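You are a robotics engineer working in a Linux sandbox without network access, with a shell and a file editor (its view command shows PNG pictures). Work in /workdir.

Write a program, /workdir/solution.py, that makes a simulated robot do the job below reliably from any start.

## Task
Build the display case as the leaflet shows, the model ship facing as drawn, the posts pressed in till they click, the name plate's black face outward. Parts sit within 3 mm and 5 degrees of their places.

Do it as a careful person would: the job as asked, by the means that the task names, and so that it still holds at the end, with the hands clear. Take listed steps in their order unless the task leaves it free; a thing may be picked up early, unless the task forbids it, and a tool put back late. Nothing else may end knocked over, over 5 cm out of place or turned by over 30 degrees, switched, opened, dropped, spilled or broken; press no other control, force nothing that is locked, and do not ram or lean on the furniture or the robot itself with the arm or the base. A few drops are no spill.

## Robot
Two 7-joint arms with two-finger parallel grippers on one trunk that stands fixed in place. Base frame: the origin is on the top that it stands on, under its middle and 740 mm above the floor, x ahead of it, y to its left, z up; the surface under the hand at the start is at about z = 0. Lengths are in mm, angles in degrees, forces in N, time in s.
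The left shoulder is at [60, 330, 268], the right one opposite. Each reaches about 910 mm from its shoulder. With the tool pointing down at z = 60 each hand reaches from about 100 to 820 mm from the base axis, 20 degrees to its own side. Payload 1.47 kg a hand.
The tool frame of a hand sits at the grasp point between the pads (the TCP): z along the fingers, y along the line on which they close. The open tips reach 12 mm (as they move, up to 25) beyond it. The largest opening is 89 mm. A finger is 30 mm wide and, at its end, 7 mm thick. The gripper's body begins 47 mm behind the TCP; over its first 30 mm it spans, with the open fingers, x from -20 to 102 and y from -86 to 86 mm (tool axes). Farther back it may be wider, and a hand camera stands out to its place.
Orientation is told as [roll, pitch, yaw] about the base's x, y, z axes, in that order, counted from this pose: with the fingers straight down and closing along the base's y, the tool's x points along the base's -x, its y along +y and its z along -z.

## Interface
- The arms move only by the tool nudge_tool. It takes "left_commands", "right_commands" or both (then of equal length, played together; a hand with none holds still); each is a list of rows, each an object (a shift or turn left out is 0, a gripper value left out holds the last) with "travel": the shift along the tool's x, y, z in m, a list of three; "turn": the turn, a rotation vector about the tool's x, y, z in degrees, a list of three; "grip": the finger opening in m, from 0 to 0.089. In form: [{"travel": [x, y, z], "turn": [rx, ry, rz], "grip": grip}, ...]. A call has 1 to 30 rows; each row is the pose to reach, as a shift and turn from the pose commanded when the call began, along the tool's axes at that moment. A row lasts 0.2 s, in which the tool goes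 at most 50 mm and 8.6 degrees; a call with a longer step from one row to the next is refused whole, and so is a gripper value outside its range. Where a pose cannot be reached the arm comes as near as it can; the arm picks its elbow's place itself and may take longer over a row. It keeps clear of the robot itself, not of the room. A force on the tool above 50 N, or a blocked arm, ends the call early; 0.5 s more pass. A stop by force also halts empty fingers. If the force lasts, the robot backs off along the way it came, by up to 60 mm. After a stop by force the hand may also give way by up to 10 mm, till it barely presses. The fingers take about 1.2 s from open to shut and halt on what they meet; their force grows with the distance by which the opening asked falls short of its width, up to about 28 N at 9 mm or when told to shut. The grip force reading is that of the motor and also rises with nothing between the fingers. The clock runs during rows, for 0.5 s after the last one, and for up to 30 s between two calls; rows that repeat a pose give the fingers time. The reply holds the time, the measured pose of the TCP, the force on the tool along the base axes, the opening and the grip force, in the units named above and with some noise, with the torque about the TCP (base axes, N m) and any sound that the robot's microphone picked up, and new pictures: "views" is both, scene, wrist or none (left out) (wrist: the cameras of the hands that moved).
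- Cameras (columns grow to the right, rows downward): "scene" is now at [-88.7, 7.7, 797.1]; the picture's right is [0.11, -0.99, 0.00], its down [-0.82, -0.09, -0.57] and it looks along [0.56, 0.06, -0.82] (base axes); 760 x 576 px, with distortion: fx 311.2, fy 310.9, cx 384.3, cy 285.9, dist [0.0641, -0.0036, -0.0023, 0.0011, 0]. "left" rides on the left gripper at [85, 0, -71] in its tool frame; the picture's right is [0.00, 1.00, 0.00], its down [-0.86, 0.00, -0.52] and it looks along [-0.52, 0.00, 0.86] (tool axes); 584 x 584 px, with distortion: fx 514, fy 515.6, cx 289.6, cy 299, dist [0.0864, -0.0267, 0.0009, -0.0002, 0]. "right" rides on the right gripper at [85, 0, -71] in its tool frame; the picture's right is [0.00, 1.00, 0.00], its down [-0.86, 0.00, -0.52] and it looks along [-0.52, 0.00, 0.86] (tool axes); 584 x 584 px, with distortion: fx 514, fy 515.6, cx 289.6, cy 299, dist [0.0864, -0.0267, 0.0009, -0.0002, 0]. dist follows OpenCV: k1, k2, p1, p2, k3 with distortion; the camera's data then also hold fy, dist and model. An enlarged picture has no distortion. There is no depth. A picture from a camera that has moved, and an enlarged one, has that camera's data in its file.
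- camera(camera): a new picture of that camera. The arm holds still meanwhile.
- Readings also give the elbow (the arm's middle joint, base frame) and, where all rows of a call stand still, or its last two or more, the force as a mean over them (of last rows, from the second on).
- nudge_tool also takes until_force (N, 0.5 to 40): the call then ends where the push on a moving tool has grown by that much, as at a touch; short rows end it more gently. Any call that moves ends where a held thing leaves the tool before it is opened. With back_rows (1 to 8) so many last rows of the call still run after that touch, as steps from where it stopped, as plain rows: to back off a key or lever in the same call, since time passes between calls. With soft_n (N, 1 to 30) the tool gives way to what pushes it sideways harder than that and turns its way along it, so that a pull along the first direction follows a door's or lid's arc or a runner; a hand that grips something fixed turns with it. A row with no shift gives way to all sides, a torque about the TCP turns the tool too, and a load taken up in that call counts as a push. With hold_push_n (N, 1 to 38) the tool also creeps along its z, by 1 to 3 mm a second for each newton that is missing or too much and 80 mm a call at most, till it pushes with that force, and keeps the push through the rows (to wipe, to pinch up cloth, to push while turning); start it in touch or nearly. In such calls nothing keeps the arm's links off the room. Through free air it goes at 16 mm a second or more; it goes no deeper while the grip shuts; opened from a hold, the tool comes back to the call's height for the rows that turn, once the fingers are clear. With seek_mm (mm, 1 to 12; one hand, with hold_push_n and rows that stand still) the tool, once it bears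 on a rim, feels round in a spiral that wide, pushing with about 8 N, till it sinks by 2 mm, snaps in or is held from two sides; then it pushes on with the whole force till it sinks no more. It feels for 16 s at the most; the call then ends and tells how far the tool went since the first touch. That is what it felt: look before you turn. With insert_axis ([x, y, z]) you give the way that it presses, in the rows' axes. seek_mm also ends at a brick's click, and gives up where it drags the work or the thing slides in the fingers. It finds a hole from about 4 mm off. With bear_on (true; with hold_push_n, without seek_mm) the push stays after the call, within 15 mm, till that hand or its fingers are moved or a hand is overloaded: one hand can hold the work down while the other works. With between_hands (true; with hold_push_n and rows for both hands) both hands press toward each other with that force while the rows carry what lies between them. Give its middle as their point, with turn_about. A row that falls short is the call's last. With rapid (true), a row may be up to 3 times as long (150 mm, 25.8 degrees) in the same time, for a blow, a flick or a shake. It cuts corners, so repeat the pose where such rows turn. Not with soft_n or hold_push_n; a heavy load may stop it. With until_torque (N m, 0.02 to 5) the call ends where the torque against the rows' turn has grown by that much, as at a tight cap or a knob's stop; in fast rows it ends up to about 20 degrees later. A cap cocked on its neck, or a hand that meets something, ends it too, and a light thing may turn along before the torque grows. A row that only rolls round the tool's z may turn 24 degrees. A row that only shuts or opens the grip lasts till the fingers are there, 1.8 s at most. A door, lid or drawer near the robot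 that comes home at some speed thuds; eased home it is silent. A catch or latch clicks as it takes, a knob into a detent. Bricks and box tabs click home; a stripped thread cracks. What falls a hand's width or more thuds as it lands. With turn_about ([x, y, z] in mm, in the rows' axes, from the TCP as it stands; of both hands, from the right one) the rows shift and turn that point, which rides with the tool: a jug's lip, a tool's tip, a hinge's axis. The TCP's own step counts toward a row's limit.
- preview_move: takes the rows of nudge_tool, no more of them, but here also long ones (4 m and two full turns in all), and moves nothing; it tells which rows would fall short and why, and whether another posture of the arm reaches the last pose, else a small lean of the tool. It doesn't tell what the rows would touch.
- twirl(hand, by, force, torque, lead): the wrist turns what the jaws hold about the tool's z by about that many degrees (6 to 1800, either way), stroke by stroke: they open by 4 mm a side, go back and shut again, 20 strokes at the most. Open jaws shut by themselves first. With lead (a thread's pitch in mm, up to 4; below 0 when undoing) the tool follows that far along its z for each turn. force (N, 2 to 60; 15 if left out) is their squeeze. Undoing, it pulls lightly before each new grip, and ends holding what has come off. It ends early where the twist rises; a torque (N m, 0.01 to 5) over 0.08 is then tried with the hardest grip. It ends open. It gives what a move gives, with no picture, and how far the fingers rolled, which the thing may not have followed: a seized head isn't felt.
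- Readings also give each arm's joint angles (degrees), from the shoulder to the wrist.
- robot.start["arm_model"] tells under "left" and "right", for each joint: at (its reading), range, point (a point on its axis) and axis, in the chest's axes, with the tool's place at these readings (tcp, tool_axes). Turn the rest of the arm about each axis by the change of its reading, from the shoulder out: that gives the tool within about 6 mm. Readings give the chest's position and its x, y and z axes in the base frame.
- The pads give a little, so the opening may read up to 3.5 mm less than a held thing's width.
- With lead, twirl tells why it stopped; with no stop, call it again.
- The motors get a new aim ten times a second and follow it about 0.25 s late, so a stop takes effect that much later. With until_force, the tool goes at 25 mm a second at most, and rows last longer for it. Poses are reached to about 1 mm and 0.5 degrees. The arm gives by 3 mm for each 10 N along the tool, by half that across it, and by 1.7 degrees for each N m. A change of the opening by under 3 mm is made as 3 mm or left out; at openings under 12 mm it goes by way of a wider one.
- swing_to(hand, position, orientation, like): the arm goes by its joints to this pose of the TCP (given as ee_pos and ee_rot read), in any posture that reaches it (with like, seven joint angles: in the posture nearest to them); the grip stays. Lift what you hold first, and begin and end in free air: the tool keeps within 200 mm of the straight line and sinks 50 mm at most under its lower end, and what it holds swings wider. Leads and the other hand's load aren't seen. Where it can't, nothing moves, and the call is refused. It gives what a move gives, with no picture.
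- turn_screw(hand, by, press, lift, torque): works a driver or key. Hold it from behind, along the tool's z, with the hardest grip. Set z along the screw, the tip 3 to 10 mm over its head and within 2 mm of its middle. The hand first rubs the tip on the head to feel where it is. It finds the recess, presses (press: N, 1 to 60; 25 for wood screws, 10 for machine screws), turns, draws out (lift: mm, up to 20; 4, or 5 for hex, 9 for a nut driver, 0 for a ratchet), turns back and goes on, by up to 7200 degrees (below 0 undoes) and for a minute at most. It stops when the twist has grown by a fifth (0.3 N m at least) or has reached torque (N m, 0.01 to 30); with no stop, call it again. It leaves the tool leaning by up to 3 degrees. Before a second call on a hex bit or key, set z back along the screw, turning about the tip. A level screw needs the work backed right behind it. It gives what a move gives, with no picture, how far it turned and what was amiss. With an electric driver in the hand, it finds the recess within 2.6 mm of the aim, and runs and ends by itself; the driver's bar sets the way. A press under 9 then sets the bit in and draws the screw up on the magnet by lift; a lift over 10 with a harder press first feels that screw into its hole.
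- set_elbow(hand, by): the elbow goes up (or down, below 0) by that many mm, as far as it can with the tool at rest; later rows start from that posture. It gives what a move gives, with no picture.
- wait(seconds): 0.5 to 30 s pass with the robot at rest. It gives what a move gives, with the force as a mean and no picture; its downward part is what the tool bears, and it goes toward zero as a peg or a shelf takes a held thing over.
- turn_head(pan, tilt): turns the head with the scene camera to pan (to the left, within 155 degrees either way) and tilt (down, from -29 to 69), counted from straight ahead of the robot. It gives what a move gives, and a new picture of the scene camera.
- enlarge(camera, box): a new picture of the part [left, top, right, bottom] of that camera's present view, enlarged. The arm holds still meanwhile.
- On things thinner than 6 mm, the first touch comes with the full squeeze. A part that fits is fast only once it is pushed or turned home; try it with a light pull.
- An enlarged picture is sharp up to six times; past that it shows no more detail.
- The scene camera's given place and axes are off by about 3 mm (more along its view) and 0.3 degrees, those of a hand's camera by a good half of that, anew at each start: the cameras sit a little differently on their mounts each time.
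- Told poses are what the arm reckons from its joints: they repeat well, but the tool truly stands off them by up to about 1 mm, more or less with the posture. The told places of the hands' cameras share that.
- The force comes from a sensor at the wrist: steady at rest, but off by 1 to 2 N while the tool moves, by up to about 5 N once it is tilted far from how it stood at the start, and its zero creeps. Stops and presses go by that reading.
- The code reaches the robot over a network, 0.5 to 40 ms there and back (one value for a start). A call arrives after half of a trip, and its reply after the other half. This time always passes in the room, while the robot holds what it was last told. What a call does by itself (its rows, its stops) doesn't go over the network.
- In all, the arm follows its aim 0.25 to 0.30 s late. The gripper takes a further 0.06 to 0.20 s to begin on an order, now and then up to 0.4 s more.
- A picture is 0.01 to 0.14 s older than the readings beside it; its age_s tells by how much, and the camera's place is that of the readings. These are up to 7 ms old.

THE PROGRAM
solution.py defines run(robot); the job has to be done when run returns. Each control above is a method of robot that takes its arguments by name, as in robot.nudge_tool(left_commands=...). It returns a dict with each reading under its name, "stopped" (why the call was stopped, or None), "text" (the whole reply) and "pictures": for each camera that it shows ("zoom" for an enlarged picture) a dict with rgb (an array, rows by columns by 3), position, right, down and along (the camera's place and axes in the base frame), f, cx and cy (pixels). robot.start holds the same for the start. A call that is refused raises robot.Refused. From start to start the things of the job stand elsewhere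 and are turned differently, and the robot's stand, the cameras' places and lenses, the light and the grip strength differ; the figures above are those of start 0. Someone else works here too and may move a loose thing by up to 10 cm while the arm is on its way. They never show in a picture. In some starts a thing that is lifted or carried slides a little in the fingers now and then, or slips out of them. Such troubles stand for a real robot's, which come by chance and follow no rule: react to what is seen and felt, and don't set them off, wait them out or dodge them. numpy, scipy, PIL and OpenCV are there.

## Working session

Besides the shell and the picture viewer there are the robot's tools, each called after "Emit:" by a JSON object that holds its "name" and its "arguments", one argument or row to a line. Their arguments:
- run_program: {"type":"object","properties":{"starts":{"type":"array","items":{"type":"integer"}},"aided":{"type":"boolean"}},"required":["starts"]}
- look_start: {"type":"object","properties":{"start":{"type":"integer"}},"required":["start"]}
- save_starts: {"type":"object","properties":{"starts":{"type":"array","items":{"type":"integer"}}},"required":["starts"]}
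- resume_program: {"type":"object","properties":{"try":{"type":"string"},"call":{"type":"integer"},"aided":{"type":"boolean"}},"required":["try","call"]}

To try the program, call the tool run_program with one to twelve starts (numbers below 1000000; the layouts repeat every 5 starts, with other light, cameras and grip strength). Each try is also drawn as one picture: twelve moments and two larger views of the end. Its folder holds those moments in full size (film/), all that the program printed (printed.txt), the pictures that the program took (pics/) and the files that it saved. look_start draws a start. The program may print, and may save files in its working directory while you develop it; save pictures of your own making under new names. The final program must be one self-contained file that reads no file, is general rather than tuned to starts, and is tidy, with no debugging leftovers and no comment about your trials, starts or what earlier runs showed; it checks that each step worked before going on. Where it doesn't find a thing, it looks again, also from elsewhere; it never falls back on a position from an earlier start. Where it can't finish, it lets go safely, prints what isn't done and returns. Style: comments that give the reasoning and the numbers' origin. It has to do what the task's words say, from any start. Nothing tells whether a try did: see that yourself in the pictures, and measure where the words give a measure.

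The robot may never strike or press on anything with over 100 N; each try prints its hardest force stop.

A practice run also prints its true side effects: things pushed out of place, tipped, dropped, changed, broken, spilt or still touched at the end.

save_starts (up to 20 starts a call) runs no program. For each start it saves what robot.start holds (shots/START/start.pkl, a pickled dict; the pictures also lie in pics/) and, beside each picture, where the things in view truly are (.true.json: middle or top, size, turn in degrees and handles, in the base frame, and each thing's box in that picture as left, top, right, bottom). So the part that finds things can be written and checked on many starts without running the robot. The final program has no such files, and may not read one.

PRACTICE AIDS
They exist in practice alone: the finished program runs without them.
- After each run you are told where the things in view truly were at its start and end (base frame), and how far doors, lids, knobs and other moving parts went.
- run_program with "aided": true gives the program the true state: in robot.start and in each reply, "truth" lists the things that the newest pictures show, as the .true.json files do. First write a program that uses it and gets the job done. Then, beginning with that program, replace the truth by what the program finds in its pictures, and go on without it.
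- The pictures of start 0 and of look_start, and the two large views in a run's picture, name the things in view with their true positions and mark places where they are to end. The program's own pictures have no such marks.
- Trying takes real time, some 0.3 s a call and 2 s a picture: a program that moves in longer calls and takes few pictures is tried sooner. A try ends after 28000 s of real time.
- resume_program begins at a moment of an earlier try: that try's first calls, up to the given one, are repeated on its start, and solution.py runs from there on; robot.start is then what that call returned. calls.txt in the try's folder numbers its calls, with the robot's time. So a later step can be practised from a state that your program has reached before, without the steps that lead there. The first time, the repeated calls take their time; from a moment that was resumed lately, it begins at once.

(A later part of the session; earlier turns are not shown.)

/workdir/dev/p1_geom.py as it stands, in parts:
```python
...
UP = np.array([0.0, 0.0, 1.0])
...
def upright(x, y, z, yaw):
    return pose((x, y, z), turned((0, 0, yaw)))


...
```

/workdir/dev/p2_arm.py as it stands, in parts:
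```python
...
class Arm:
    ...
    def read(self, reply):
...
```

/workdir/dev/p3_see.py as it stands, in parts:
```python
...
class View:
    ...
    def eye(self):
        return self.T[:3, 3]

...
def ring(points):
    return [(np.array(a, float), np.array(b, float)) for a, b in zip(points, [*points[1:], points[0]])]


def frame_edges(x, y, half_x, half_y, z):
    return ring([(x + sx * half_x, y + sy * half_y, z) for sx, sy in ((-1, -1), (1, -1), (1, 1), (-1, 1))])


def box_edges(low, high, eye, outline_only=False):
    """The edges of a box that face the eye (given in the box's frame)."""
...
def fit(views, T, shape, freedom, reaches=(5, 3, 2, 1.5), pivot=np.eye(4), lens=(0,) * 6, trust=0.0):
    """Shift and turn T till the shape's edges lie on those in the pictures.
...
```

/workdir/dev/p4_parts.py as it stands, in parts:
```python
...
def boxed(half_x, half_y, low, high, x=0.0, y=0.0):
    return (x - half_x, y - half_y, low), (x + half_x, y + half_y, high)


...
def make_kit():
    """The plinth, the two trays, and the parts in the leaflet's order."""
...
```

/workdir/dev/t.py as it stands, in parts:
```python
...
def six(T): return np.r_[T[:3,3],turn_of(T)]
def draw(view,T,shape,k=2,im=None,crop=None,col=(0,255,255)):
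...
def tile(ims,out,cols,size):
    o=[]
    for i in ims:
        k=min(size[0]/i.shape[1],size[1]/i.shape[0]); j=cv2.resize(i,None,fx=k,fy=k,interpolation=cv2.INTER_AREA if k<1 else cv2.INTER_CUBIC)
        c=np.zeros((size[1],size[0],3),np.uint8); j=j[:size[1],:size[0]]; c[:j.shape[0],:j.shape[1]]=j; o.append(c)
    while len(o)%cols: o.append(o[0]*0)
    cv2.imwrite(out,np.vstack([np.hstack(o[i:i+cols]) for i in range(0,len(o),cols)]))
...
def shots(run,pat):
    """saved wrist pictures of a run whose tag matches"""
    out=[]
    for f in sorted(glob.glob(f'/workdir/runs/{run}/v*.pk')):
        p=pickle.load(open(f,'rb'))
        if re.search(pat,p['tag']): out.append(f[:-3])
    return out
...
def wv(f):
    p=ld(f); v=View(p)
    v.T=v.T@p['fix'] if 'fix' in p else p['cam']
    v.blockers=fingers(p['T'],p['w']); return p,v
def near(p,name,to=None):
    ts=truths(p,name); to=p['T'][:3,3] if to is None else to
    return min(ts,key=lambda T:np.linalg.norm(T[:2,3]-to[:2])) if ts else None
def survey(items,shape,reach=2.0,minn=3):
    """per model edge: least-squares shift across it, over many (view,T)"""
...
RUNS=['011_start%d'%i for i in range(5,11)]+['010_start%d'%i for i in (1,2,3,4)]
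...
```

```bash
cd /workdir; dev/lg runs/013_start11 . 170 | grep -vE '^[0-9]+ (wait|camera)' | tail -32 | head -22; echo; dev/lg runs/013_start13 '^#' 120 | sed -n '12,50p'
```

```text
# inspect ship
60 l  n=6 [-0.0,0.0,-108.9] | p=[475.3,196.7,225.1] r=[0.0,-0.2,-137.8] F=[0.0,-0.1,-0.1] w=36.4 gf=0.1  
61 l  n=1 [23.8,7.1,-0.1] | p=[497.8,208.0,225.4] r=[-0.1,-0.3,-137.8] F=[-0.1,-0.1,0.1] w=36.4 gf=0.0  
62 l  n=1 [-0.0,0.1,0.1] | p=[497.8,208.0,225.4] r=[0.0,-0.3,-137.8] F=[0.0,-0.1,-0.1] w=36.4 gf=0.2  
#  settle plinth [-0.9,-0.1,0.0,0.2] 0.88
#  fit inspect [0.0,-0.1,0.2,-0.1,-0.0,-0.0] 0.79
# pick post
65 l  n=1 [0.0,0.0,0.0] g=0.034 | p=[497.8,208.0,225.4] r=[0.0,-0.3,-137.8] F=[-0.1,-0.2,0.1] w=33.3 gf=0.0  
66 l  n=1 [0.0,0.0,-0.4] | p=[497.8,208.0,225.4] r=[0.0,-0.3,-137.8] F=[-0.2,-0.1,0.1] w=33.3 gf=0.1  
#  MISHAP the left hand cannot reach [782. 314. 241.]
# recover post
67 l  n=1 [0.0,0.0,0.0] g=0.034 | p=[497.8,208.0,225.4] r=[0.0,-0.3,-137.8] F=[-0.2,-0.1,0.1] w=33.3 gf=0.0  
68 l  n=1 [0.0,0.0,-15.6] | p=[498.2,208.0,241.3] r=[0.0,-0.2,-137.8] F=[-0.2,0.1,0.4] w=33.3 gf=0.2  
# pick post
69 l  n=1 [0.0,0.0,0.0] g=0.034 | p=[498.3,208.1,241.2] r=[0.0,-0.3,-137.8] F=[0.0,0.0,-0.2] w=33.3 gf=0.1  
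70 l  n=1 [-0.0,0.0,-0.1] | p=[498.3,208.1,241.2] r=[0.0,-0.3,-137.8] F=[-0.1,0.0,-0.2] w=33.3 gf=0.1  
#  MISHAP the left hand cannot reach [782. 314. 241.]
# recover post
71 l  n=1 [0.0,0.0,0.0] g=0.034 | p=[498.3,208.1,241.2] r=[0.0,-0.3,-137.8] F=[-0.1,-0.1,-0.2] w=33.3 gf=0.1  
# pick post
72 l  n=1 [0.0,0.0,0.0] g=0.034 | p=[498.3,208.1,241.2] r=[0.0,-0.3,-137.8] F=[-0.1,0.0,-0.2] w=33.3 gf=0.1  
#  MISHAP the left hand cannot reach [782. 314. 241.]

#  settle pane tray [-0.5,-0.3,-0.0,-0.1] 0.53
#  SEARCH pane tray [359.48,39.88,0.01,0.0,0.0,96.05] 0.53
#  settle pane tray [-0.1,0.4,0.0,0.0] 0.25
#  SEARCH pane tray [358.6,39.98,0.03,0.0,0.0,94.96] 0.25
#  settle pane tray [-0.2,-0.0,0.0,0.0] 0.57
#  SEARCH pane tray [445.97,-215.62,0.08,0.0,0.0,87.79] 0.57
#  settle pane tray [0.1,0.2,0.2,0.0] 0.78
#  SEARCH pane tray [445.3,-215.36,0.54,0.0,0.0,87.78] 0.78
# survey ship
#  settle ship [-0.1,0.2,0.2,-0.0] 0.74
#  SEARCH ship [544.75,254.42,3.12,0.0,0.0,89.9] 0.74
#  settle ship [0.1,-0.2,-0.3,-0.0] 0.56
#  SEARCH ship [545.56,253.95,2.27,0.0,0.0,89.8] 0.56
# cal
#  settle plinth [2.8,-0.8,0.0,0.1] 0.21
#  settle plinth [0.0,-0.0,0.0,-0.0] 0.64
#  SEARCH plinth [404.87,35.66,0.0,0.0,0.0,96.69] 0.64
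#  settle plinth [-0.8,-2.0,0.0,-0.2] 0.48
#  settle plinth [-3.1,0.0,0.0,0.1] 0.57
#  SEARCH plinth [409.8,32.34,0.0,0.0,0.0,96.66] 0.57
#  settle plinth [3.5,-0.3,0.0,-0.1] 0.56
#  fit calibrate [0.9,1.4,-0.0,0.0,-0.0,0.0] 0.84
#  caled [-1.6,1.76,-4.26,-0.16,-0.07,-0.05] [408.24,36.6,0.0,0.0,0.0,96.6]
# pick ship
#  settle ship [2.2,0.2,0.4,-0.4] 0.24
#  settle ship [-0.0,0.4,-0.0,-0.3] 0.16
#  SEARCH ship [486.8,322.37,2.79,0.0,0.0,-89.46] 0.16
# survey ship
#  settle ship [-0.2,0.5,0.5,-0.1] 0.76
#  SEARCH ship [544.38,254.12,3.5,0.0,0.0,89.63] 0.76
#  settle ship [0.1,-0.2,-0.2,-0.0] 0.56
#  SEARCH ship [545.65,253.98,2.17,0.0,0.0,89.8] 0.56
#  settle ship [2.5,0.3,0.3,-0.4] 0.23
#  settle ship [0.3,0.0,0.1,0.0] 0.07
#  SEARCH ship [595.49,364.77,3.12,0.0,0.0,89.89] 0.07
# survey ship
#  settle ship [-0.0,-0.1,-0.1,-0.1] 0.76
#  SEARCH ship [544.79,254.29,2.98,0.0,0.0,89.65] 0.76
#  settle ship [0.1,-0.2,-0.2,-0.0] 0.56
```

```bash
cd /workdir; dev/lg runs/013_start14 '^#' 120 | sed -n '17,42p;/survey lid/,+22p'; echo; dev/lg runs/013_start15 . 170 | grep -vE '^[0-9]+ (wait|camera)' | sed -n '/survey lid/,$p'
```

```text
#  settle ship [-0.0,-0.2,0.1,-1.1] 0.80
#  SEARCH ship [517.89,248.23,3.21,0.0,0.0,86.57] 0.80
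#  settle ship [0.0,-0.5,-0.2,-1.4] 0.61
#  SEARCH ship [517.47,247.3,3.5,0.0,0.0,85.8] 0.61
# cal
#  settle plinth [0.4,-3.7,0.0,-0.1] 0.54
#  settle plinth [-0.1,-0.0,0.0,0.0] 0.54
#  SEARCH plinth [396.53,-7.44,0.0,0.0,0.0,93.28] 0.54
#  settle plinth [2.4,0.5,0.0,-0.1] 0.64
#  settle plinth [-1.6,1.6,0.0,0.1] 0.63
#  fit calibrate [0.3,-1.1,0.0,0.0,0.0,0.0] 0.81
#  caled [1.44,-1.28,0.57,-0.09,-0.05,-0.07] [395.46,-6.42,0.0,0.0,0.0,93.26]
# pick ship
#  settle ship [1.6,-2.3,0.5,-0.4] 0.61
#  fit pick [0.0,0.4,0.2,-0.0,0.0,0.1] 0.07
#  MISHAP the ship is not where it was
# recover ship
# pick ship
#  settle ship [2.3,-0.6,0.2,0.3] 0.10
#  settle ship [-0.1,-0.0,0.3,-0.0] 0.77
#  SEARCH ship [511.72,219.37,4.09,0.0,0.0,86.3] 0.77
#  settle ship [-0.2,0.2,0.4,-0.0] 0.69
#  fit pick [-0.2,0.0,1.0,-0.0,-0.0,0.0] 0.79
# carry ship
#  follow ship [0.5,0.5,0.8] [-0.1,1.0,0.0] 0.52 best 0.68
#  settle plinth [0.2,0.0,0.0,0.0] 0.58
# survey lid
#  settle lid [-0.1,0.2,0.4,0.0] 0.77
#  SEARCH lid [410.1,256.25,3.43,0.0,0.0,85.42] 0.77
#  settle lid [0.6,-1.0,-1.8,0.0] 0.95
#  SEARCH lid [415.02,260.21,-5.58,0.0,0.0,85.51] 0.95
# pick lid
#  settle lid [-3.5,7.8,-11.1,-0.1] 0.73
#  fit pick [0.5,-0.8,0.2,-0.0,-0.0,0.1] 0.07
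#  MISHAP the lid is not where it was
# recover lid
# pick lid
#  settle lid [0.0,-0.1,-1.1,0.1] 0.94
#  fit pick [-0.2,-0.5,-0.2,0.0,0.0,-0.0] 0.05
#  MISHAP the lid is not where it was
# recover lid
# pick lid
#  settle lid [0.2,-0.0,-0.4,-0.0] 0.95
#  fit pick [0.5,-0.8,0.5,0.0,-0.0,0.0] 0.05
#  MISHAP the lid is not where it was
# recover lid
# pick lid
#  settle lid [-0.3,0.0,0.1,-0.0] 0.94
#  fit pick [0.3,-0.3,-1.0,-0.0,-0.0,0.0] 0.04

# survey lid
312 r  n=5 [-0.0,0.0,-47.4] | p=[473.4,12.0,200.2] r=[0.1,0.1,-85.3] F=[0.1,-0.1,-0.4] w=22.7 gf=0.0  
313 r  n=1 [0.0,0.0,-24.9] | p=[473.0,12.6,224.7] r=[0.1,0.1,-85.3] F=[-0.1,-0.3,-0.2] w=22.7 gf=0.0  
314 swing r {'hand': 'right'} | p=[450.1,-419.1,330.0] r=[0.1,0.1,-180.0] F=[0.2,-0.4,-0.6] w=22.7 gf=0.0  
316 enlarge {'camera': 'scene','box': [184,159,440,415]} 
#  settle lid [-0.1,-0.1,0.0,-0.2] 0.44
#  SEARCH lid [406.1,247.23,3.02,0.0,0.0,178.99] 0.44
318 enlarge {'camera': 'scene','box': [259,246,370,357]} 
#  settle lid [-0.2,0.3,-0.4,-0.0] 0.46
#  SEARCH lid [426.51,263.91,1.25,-0.0,-0.0,-93.58] 0.46
319 r  n=1 [0.0,0.0,0.0] | p=[450.4,-420.0,329.8] r=[0.1,0.1,-180.0] F=[-0.1,-0.3,-0.3] w=22.7 gf=0.1  
320 swing r {'hand': 'right'} | p=[450.4,-419.9,329.7] r=[0.1,0.1,-180.0] F=[0.2,-0.3,-0.3] w=22.7 gf=0.0  
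# pick lid
321 l  n=1 [0.0,0.0,0.0] g=0.042 | p=[449.8,420.3,329.5] r=[0.0,-0.2,179.9] F=[-0.6,0.5,0.1] w=42.4 gf=0.1  
322 l  n=1 [0.0,0.0,0.3] | p=[449.8,420.1,329.4] r=[-0.1,-0.2,179.9] F=[-0.5,0.4,0.0] w=42.4 gf=0.0  
323 swing l {'hand': 'left'} | p=[459.8,261.1,225.2] r=[-0.2,-0.1,176.4] F=[-0.5,0.2,0.3] w=42.4 gf=0.1  
324 l  n=1 [0.6,-0.7,0.2] | p=[460.8,262.6,225.0] r=[0.4,0.1,176.4] F=[-0.5,0.6,0.2] w=42.4 gf=0.1  
#  settle lid [-1.6,4.1,-3.9,0.2] 0.70
327 l  n=5 [-29.9,-1.6,30.0] | p=[431.1,265.6,194.3] r=[0.4,0.1,176.4] F=[-0.4,0.4,0.1] w=42.4 gf=0.1  
328 l  n=6 [-0.4,0.1,114.0] | p=[430.7,265.6,80.6] r=[0.3,0.1,176.9] F=[-0.9,0.5,0.4] w=42.4 gf=0.0  
#  fit pick [-0.4,0.4,0.3,0.0,0.0,0.0] 0.66
331 l  n=1 [0.4,-0.2,4.9] | p=[431.5,265.6,75.4] r=[0.3,0.1,176.9] F=[-0.5,0.3,0.2] w=42.4 gf=0.1  
332 l {'until_force': 8} n=8 [-0.2,-0.0,39.9] | p=[432.2,265.2,39.3] r=[0.2,0.1,176.9] F=[-1.2,-0.1,1.5] w=42.4 gf=0.0 TOUCH 
#  MISHAP the fingers met something on the way to the lid
# recover lid
333 l  n=1 [0.0,0.0,0.0] g=0.042 | p=[431.2,265.4,39.4] r=[0.2,0.1,176.9] F=[-0.5,0.3,0.7] w=42.4 gf=0.4  
334 l  n=7 [0.0,0.0,-155.7] | p=[431.2,265.5,194.8] r=[0.3,0.2,176.9] F=[-0.6,0.3,0.3] w=42.4 gf=0.1  
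# pick lid
335 l  n=1 [0.0,0.0,0.0] g=0.042 | p=[431.3,265.6,195.0] r=[0.3,0.1,176.9] F=[-0.7,0.3,0.2] w=42.4 gf=0.1  
336 l  n=1 [0.0,0.0,-30.2] | p=[431.0,265.7,225.2] r=[0.3,0.2,177.0] F=[-0.6,0.2,0.3] w=42.4 gf=0.1  
337 swing l {'hand': 'left'} | p=[466.6,262.8,225.1] r=[0.3,0.0,177.0] F=[-0.7,0.6,0.4] w=42.4 gf=0.1  
338 l  n=1 [-0.4,-0.4,0.1] | p=[465.9,263.7,225.2] r=[-0.2,0.0,176.5] F=[-0.6,0.8,0.2] w=42.4 gf=0.1  
#  settle lid [-1.1,6.0,4.8,0.0] 0.97
341 l  n=5 [-29.5,-1.1,30.0] | p=[436.1,266.9,194.8] r=[-0.2,0.0,176.5] F=[-1.0,-0.1,-0.1] w=42.4 gf=0.2  
342 l  n=6 [0.7,0.9,109.6] | p=[437.0,267.0,85.4] r=[-0.2,0.0,176.5] F=[-0.6,0.2,0.6] w=42.4 gf=0.0  
#  fit pick [0.4,0.5,1.0,0.0,0.0,-0.0] 0.92
345 l  n=1 [0.4,1.2,4.1] | p=[437.3,265.5,80.7] r=[-0.2,0.0,176.4] F=[-0.5,0.6,0.2] w=42.4 gf=0.1  
346 l {'until_force': 8} n=8 [-0.0,0.0,39.9] | p=[437.0,265.3,40.9] r=[-0.2,-0.1,176.4] F=[-0.4,0.2,0.4] w=42.4 gf=0.1  
347 l  n=1 [0.0,0.0,0.0] g=0.0 | p=[437.0,265.3,41.1] r=[-0.2,0.0,176.4] F=[-0.7,0.2,1.1] w=22.1 gf=25.2  
348 l  n=6 [-0.0,-0.0,-20.0] | p=[437.3,265.0,61.6] r=[-0.2,0.0,176.4] F=[-0.4,0.3,-1.0] w=22.1 gf=24.4  
# carry lid
349 l  n=8 [-0.0,-0.0,-163.8] | p=[437.3,265.4,225.5] r=[-0.2,0.0,176.4] F=[-0.4,0.1,-0.9] w=22.1 gf=24.3  
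350 l  n=10 [41.6,252.1,0.0] | p=[463.4,11.0,224.4] r=[0.2,-0.1,-175.6] F=[-0.7,0.5,-0.9] w=22.1 gf=24.8  
351 l  n=1 [0.3,-0.1,-0.3] | p=[463.3,10.6,224.7] r=[0.3,0.0,-175.1] F=[-0.6,0.6,-0.8] w=22.1 gf=25.2  
#  follow lid [0.2,0.4,-0.4] [-0.1,0.5,-0.2] 0.93 best 0.93
#  settle plinth [0.2,-0.1,0.0,-0.0] 0.97
354 l  n=5 [-32.3,-0.5,30.0] | p=[431.5,8.7,195.4] r=[0.2,-0.6,-175.6] F=[-0.7,0.2,-0.9] w=22.1 gf=24.4  
355 l  n=1 [0.0,-0.0,14.6] | p=[430.7,9.4,180.3] r=[0.1,-0.6,-175.6] F=[-0.5,0.2,-0.7] w=22.1 gf=25.2  
#  follow lid [0.0,0.0,0.0] [0.0,0.0,0.0] 0.79 best 0.79
#  fit still_there [-0.2,-0.1,-0.0,0.0,0.0,-0.0] 0.59
358 l {'until_force': 4} n=5 [0.3,0.2,25.0] | p=[431.1,8.8,154.7] r=[0.1,-0.6,-175.6] F=[-0.4,0.1,-0.8] w=22.1 gf=24.6  
# insert lid
359 l {'until_force': 5} n=3 [0.2,0.0,14.8] | p=[431.6,7.8,142.9] r=[0.0,-0.5,-175.5] F=[-0.5,0.2,0.2] w=22.1 gf=24.9 TOUCH 
#  short -1.6
360 l  n=1 [0.0,0.0,0.0] g=0.042 | p=[431.4,8.9,142.9] r=[0.1,-0.5,-175.5] F=[-0.5,0.3,0.6] w=41.6 gf=0.0  
361 l  n=7 [0.0,0.0,-45.0] | p=[431.9,8.6,188.6] r=[0.1,-0.4,-175.5] F=[-0.6,0.1,0.4] w=41.6 gf=0.1  
# inspect lid
362 l  n=1 [0.0,-0.0,-36.5] | p=[431.9,9.4,224.0] r=[0.1,-0.5,-175.5] F=[-0.4,0.4,0.2] w=41.6 gf=0.0  
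363 l  n=1 [31.9,0.4,-0.8] | p=[464.2,10.9,225.0] r=[0.1,0.0,-175.5] F=[-0.4,-0.2,0.2] w=41.6 gf=0.0  
#  settle plinth [0.0,0.3,0.0,0.0] 0.97
#  fit inspect [0.5,-1.7,-2.3,2.4,0.1,0.0] 0.39
#  MISHAP the lid is not seen in its seat
# recover lid
#  cpu 56
```

```bash
cd /workdir; cat > /tmp/a.py <<'E'
exec(open('/workdir/dev/t.py').read())
plinth,pt,pn,parts=make_kit()
fs=shots('013_start12','pick star'); print(fs)
ims=[]
for f in fs[:2]:
    p,v=wv(f); Tt=near(p,'pane tray'); 
    Tb=upright(435.62,-104.75,0.5,90.53)
    print(six(Tt))
    for T in (Tt,Tb):
        r=fit([v],T,pn.shape,(5,5,.5,0,0,3)); print(six(r[0]),r[1])
        ims.append(draw(v,r[0],pn.shape,k=1.5))
tile(ims,'/tmp/o.png',2,(800,800))
E
python3 /tmp/a.py
```

```text
['/workdir/runs/013_start12/v260', '/workdir/runs/013_start12/v264']
[ 435. -101.    0.    0.    0.   91.]
[ 435.54 -101.9     0.78    0.      0.     90.56] 0.6696723493942948
[ 435.58 -104.83    0.69    0.      0.     90.53] 0.7467928781987009
[ 435. -101.    0.    0.    0.   91.]
[ 435.55 -101.64    0.93    0.      0.     90.57] 0.5229619440269041
[ 435.55 -105.55    1.19    0.      0.     90.63] 0.43258803005930624
```

View /tmp/o.png

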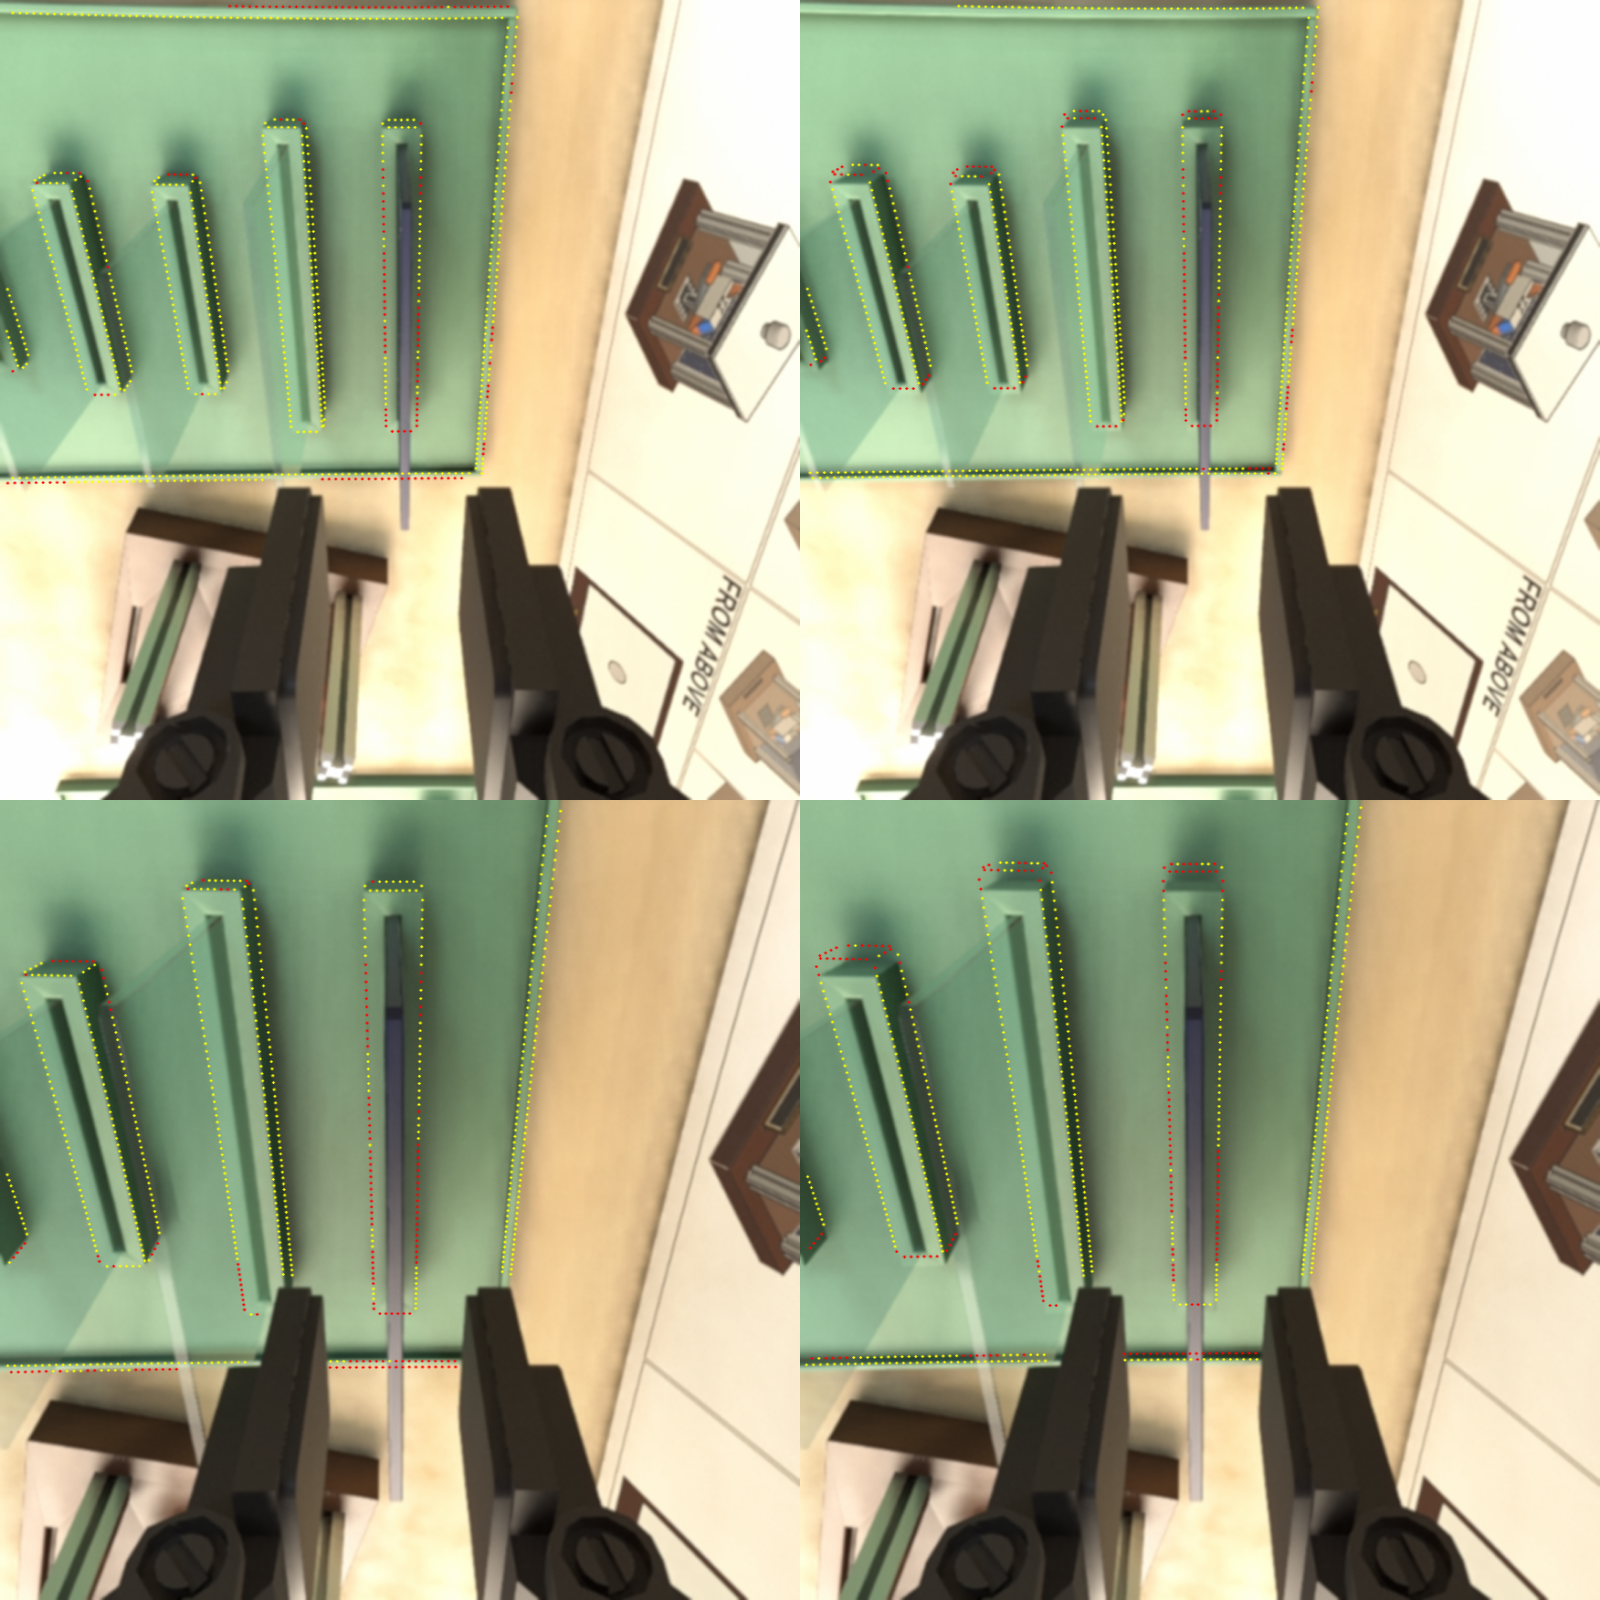

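```bash
cd /workdir; cat > /tmp/a.py <<'E'
exec(open('/workdir/dev/t.py').read())
plinth,pt,pn,parts=make_kit(); lid=parts[-2]; ship=parts[0]
ims=[]
for f in shots('013_start14','pick lid')[:2]+shots('013_start15','inspect lid')[:1]:
    p,v=wv(f); Tt=near(p,'case lid'); r=fit([v],Tt,lid.shape,(5,5,.1,0,0,3)); print(six(Tt),six(r[0]),r[1])
    ims.append(draw(v,r[0],lid.shape,k=1.5))
for f in shots('013_start13','pick ship')[:1]:
    p,v=wv(f); Tt=near(p,'model ship'); r=fit([v],Tt,ship.shape,(5,5,.1,0,0,3)); print(six(Tt),six(r[0]),r[1])
    ims.append(draw(v,r[0],ship.shape,k=1.5))
tile(ims,'/tmp/o.png',2,(750,750))
E
python3 /tmp/a.py
```

```text
[412. 257.   5.   0.   0.  85.] [412.34 257.18   4.98   0.     0.    85.46] 0.4782069688422727
[412. 257.   5.   0.   0.  85.] [412.35 258.26   5.1    0.     0.    85.51] 0.755566516798505
[432.   8. 107.   0.   0.  95.] [431.98   7.21 107.03   0.     0.    94.76] 0.5834013097407376
[546. 263.   5.   0.   0.  89.] [545.42 262.17   5.     0.     0.    89.35] 0.7279700303880525
```

View /tmp/o.png

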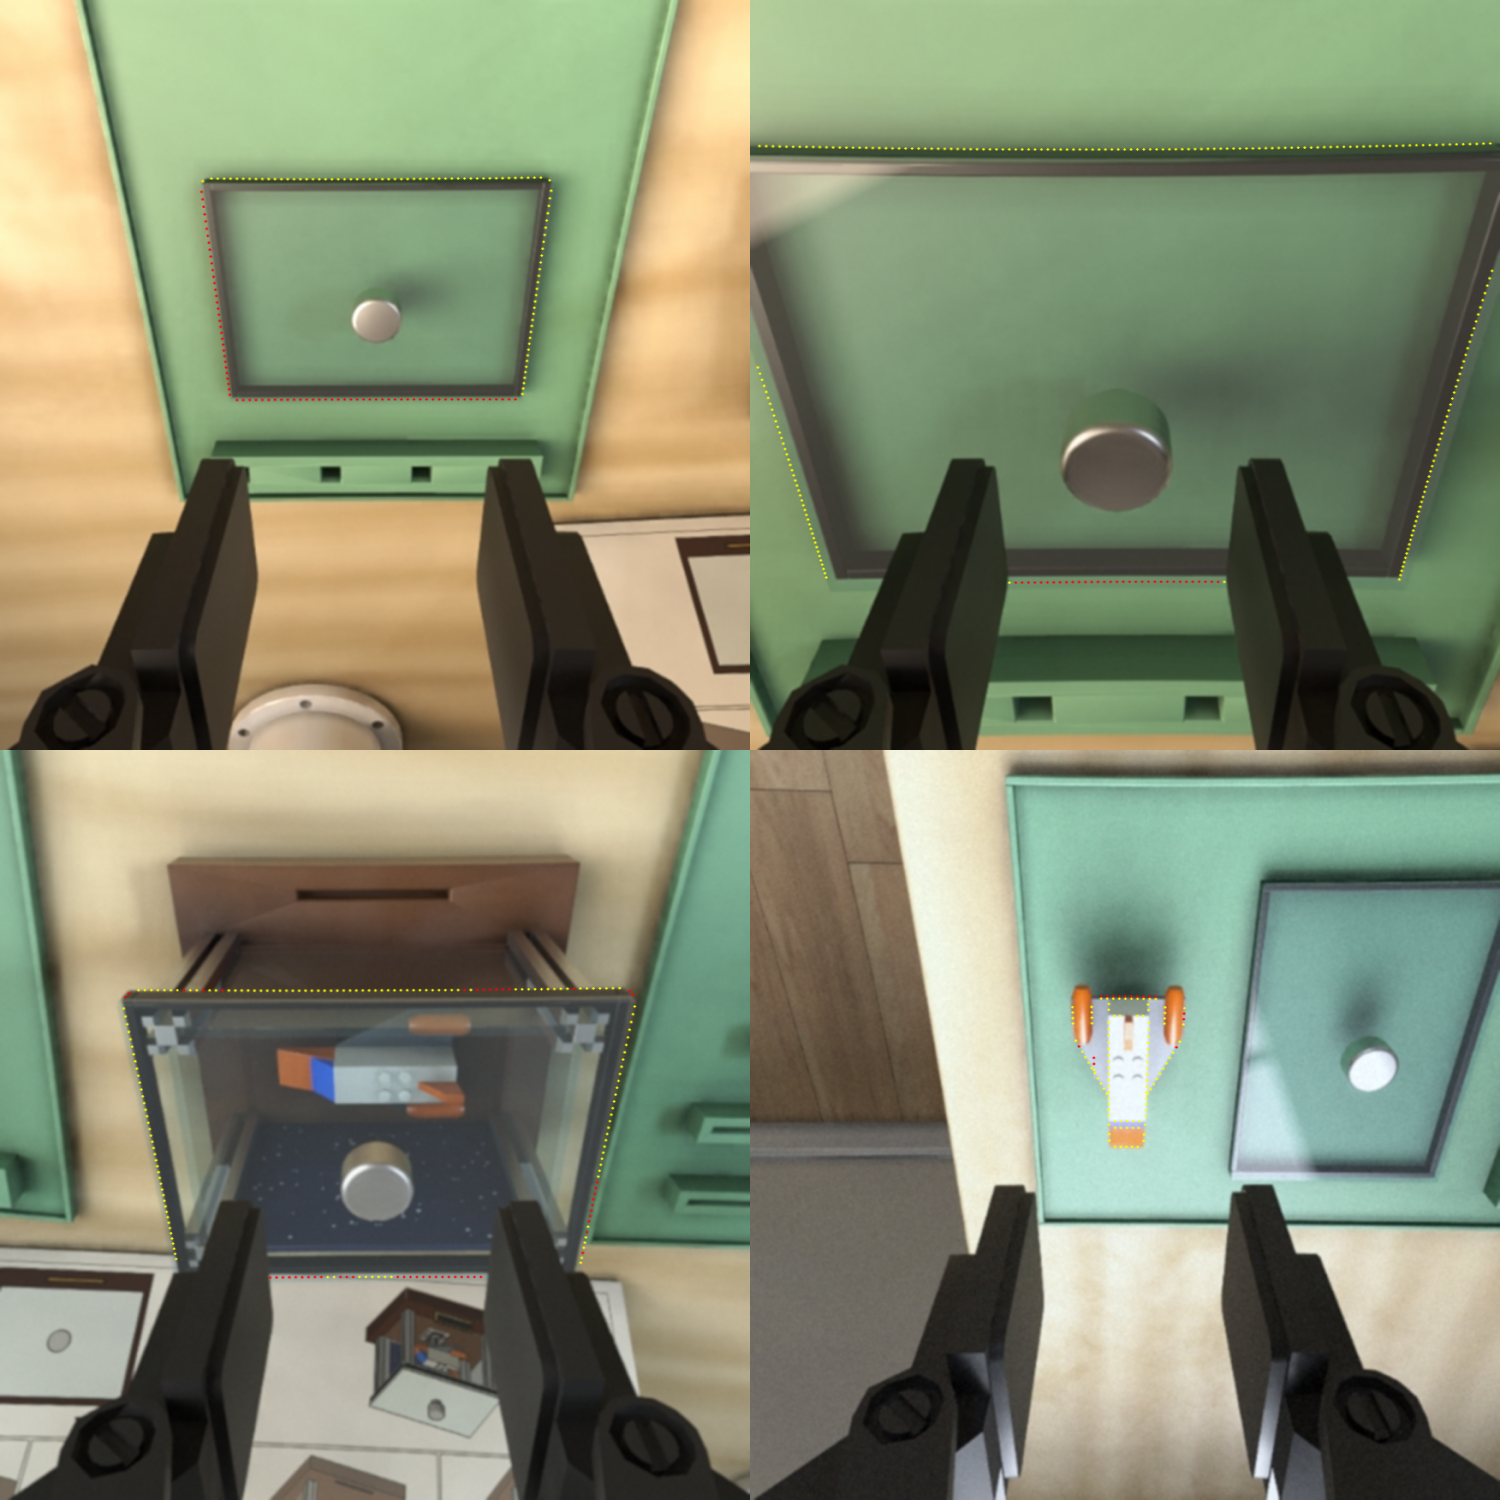

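```bash
cd /workdir; cat > /tmp/a.py <<'E'
exec(open('/workdir/dev/t.py').read())
plinth,pt,pn,parts=make_kit(); lid=parts[-2]; ship=parts[0]
def lidshape(h=7,wx=70,wy=50,r=10.8,kz=30):
  def shape(eye):
    e=box_edges(*boxed(73,53,0,h),eye,outline_only=True)
    for a,b in frame_edges(0,0,wx,wy,0):
        m=(a+b)/2
        z=0 if eye@m<m@m else h
        e.append((a+UP*z,b+UP*z))
    e+=ring([(r*np.cos(t),r*np.sin(t),kz) for t in np.arange(12)*np.pi/6])
    return e,[boxed(9,9,9,29)]
  return shape
sh=lidshape()
items=[]
R=RUNS+['013_start%d'%i for i in (14,15)]
for run in R:
    fs=shots(run,'lid')
    for f in fs:
        p,v=wv(f); Tt=near(p,'case lid')
        if Tt is None or Tt[2,3]>6: continue
        r=fit([v],Tt,sh,(2,2,.3,0,0,1)); 
        print(run,f[-4:],p['tag'],int(p['T'][2,3]),(six(r[0])-six(Tt))[[0,1,2,5]],'%.2f'%r[1])
        if r[1]>.3: items.append((v,r[0]))
survey(items,sh,reach=3,minn=2)
E
python3 /tmp/a.py
```

```text
011_start5 v332 pick case lid 240 [-0.3   1.25 -0.25 -0.34] 0.85
011_start5 v335 pick case lid 88 [-0.2   1.    0.15 -0.43] 0.83
011_start5 v339 gripped case lid 43 [-0.48  0.73  0.52 -0.4 ] 0.74
011_start7 v300 pick case lid 239 [-1.09  1.07 -0.19  0.42] 0.74
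011_start7 v303 pick case lid 88 [-0.88  0.91  0.09  0.4 ] 0.82
011_start7 v307 gripped case lid 43 [-0.53  0.41  0.46  0.1 ] 0.72
011_start8 v314 pick case lid 239 [ 1.4   0.54 -0.47 -0.06] 0.95
011_start8 v317 pick case lid 88 [ 0.98  0.15 -0.21 -0.03] 0.75
011_start8 v321 gripped case lid 42 [ 0.53  0.94 -0.02 -0.01] 0.84
011_start10 v312 pick case lid 240 [-0.45  0.34 -0.35 -0.36] 0.89
011_start10 v315 pick case lid 88 [-0.79  0.56  0.07 -0.37] 0.86
011_start10 v319 gripped case lid 43 [-0.15  0.89  0.29 -0.36] 0.73
010_start1 v295 pick case lid 240 [-0.22 -0.6  -0.36 -0.08] 0.94
010_start1 v298 pick case lid 87 [-0.77 -0.27 -0.13 -0.12] 0.91
010_start1 v302 gripped case lid 44 [-0.87  0.01  0.05 -0.05] 0.73
013_start14 v343 pick lid 224 [ 0.19 -0.03 -0.34  0.48] 0.97
013_start14 v347 pick lid 66 [0.2  0.04 0.13 0.44] 0.84
013_start14 v355 pick lid 225 [ 0.19 -0.13 -0.41  0.48] 0.97
013_start14 v359 pick lid 65 [ 0.33 -0.15  0.19  0.42] 0.83
013_start14 v367 pick lid 225 [ 0.34 -0.04 -0.51  0.46] 0.97
013_start14 v371 pick lid 65 [ 0.54 -0.29  0.05  0.43] 0.81
013_start14 v379 pick lid 225 [ 0.32 -0.3  -0.47  0.46] 0.97
013_start14 v383 pick lid 64 [ 0.46 -0.11  0.23  0.42] 0.83
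013_start14 v391 pick lid 224 [ 0.35 -0.16 -0.46  0.47] 0.98
013_start14 v395 pick lid 65 [ 0.29 -0.1  -0.01  0.43] 0.82
013_start15 v326 pick lid 225 [-1.1   1.22 -0.23 -0.35] 0.93
013_start15 v330 pick lid 81 [-0.63  0.36  0.18 -0.41] 0.81
013_start15 v340 pick lid 225 [-0.73  0.99 -0.11 -0.29] 0.95
013_start15 v344 pick lid 85 [-0.37  0.5   0.28 -0.34] 0.84
-73 -53 0 | -73 -53 7  n 7 d [-0.  -0.1 -0. ] r 0.0 s 0.143
-73 -53 0 | 73 -53 0  n 29 d [ 0.  -0.1  0.1] r 0.1 s 0.150
-73 -53 7 | -73 53 7  n 29 d [ 0.1 -0.   0.1] r 0.0 s 0.109
-73 53 7 | 73 53 7  n 29 d [ 0.  -0.  -0.1] r 0.1 s 0.214
-70 -50 7 | 70 -50 7  n 29 d [ 0.   0.3 -0.5] r 0.1 s 0.158
-70 50 0 | -70 -50 0  n 29 d [0.2 0.  0.5] r 0.1 s 0.059
-10.8 0 30 | -9.4 -5.4 30  n 22 d [-0.  -0.  -0.4] r 0.7 s 0.099
-9.4 -5.4 30 | -5.4 -9.4 30  n 23 d [-0.  -0.  -0.4] r 0.2 s 0.225
-9.4 5.4 30 | -10.8 0 30  n 22 d [ 0.  -0.  -0.8] r 0.8 s 0.073
-5.4 -9.4 30 | -0 -10.8 30  n 29 d [ 0.2  0.8 -1.3] r 0.3 s 0.102
-5.4 9.4 30 | -9.4 5.4 30  n 21 d [-0.   0.  -0.5] r 0.2 s 0.067
-0 -10.8 30 | 5.4 -9.4 30  n 29 d [ 0.  -0.1  0.2] r 0.3 s 0.187
0 10.8 30 | -5.4 9.4 30  n 21 d [ 0.1 -0.2 -0.2] r 0.1 s 0.061
5.4 -9.4 30 | 9.4 -5.4 30  n 22 d [ 0.2 -0.2 -0.4] r 0.2 s 0.218
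5.4 9.4 30 | 0 10.8 30  n 21 d [-0.  -0.2 -0.3] r 0.3 s 0.051
9.4 -5.4 30 | 10.8 0 30  n 22 d [ 0.2 -0.   0.1] r 0.3 s 0.198
9.4 5.4 30 | 5.4 9.4 30  n 21 d [-0.  -0.  -0.3] r 0.1 s 0.062
10.8 0 30 | 9.4 5.4 30  n 22 d [-0.  -0.  -0.2] r 0.5 s 0.146
70 -50 0 | 70 50 0  n 29 d [-0.2 -0.   0.5] r 0.1 s 0.035
70 50 0 | -70 50 0  n 29 d [ 0.  -0.1  0.2] r 0.1 s 0.123
73 -53 0 | 73 -53 7  n 7 d [ 0.1  0.  -0. ] r 0.1 s 0.217
73 -53 7 | 73 53 7  n 29 d [-0.1 -0.   0.2] r 0.0 s 0.137
```

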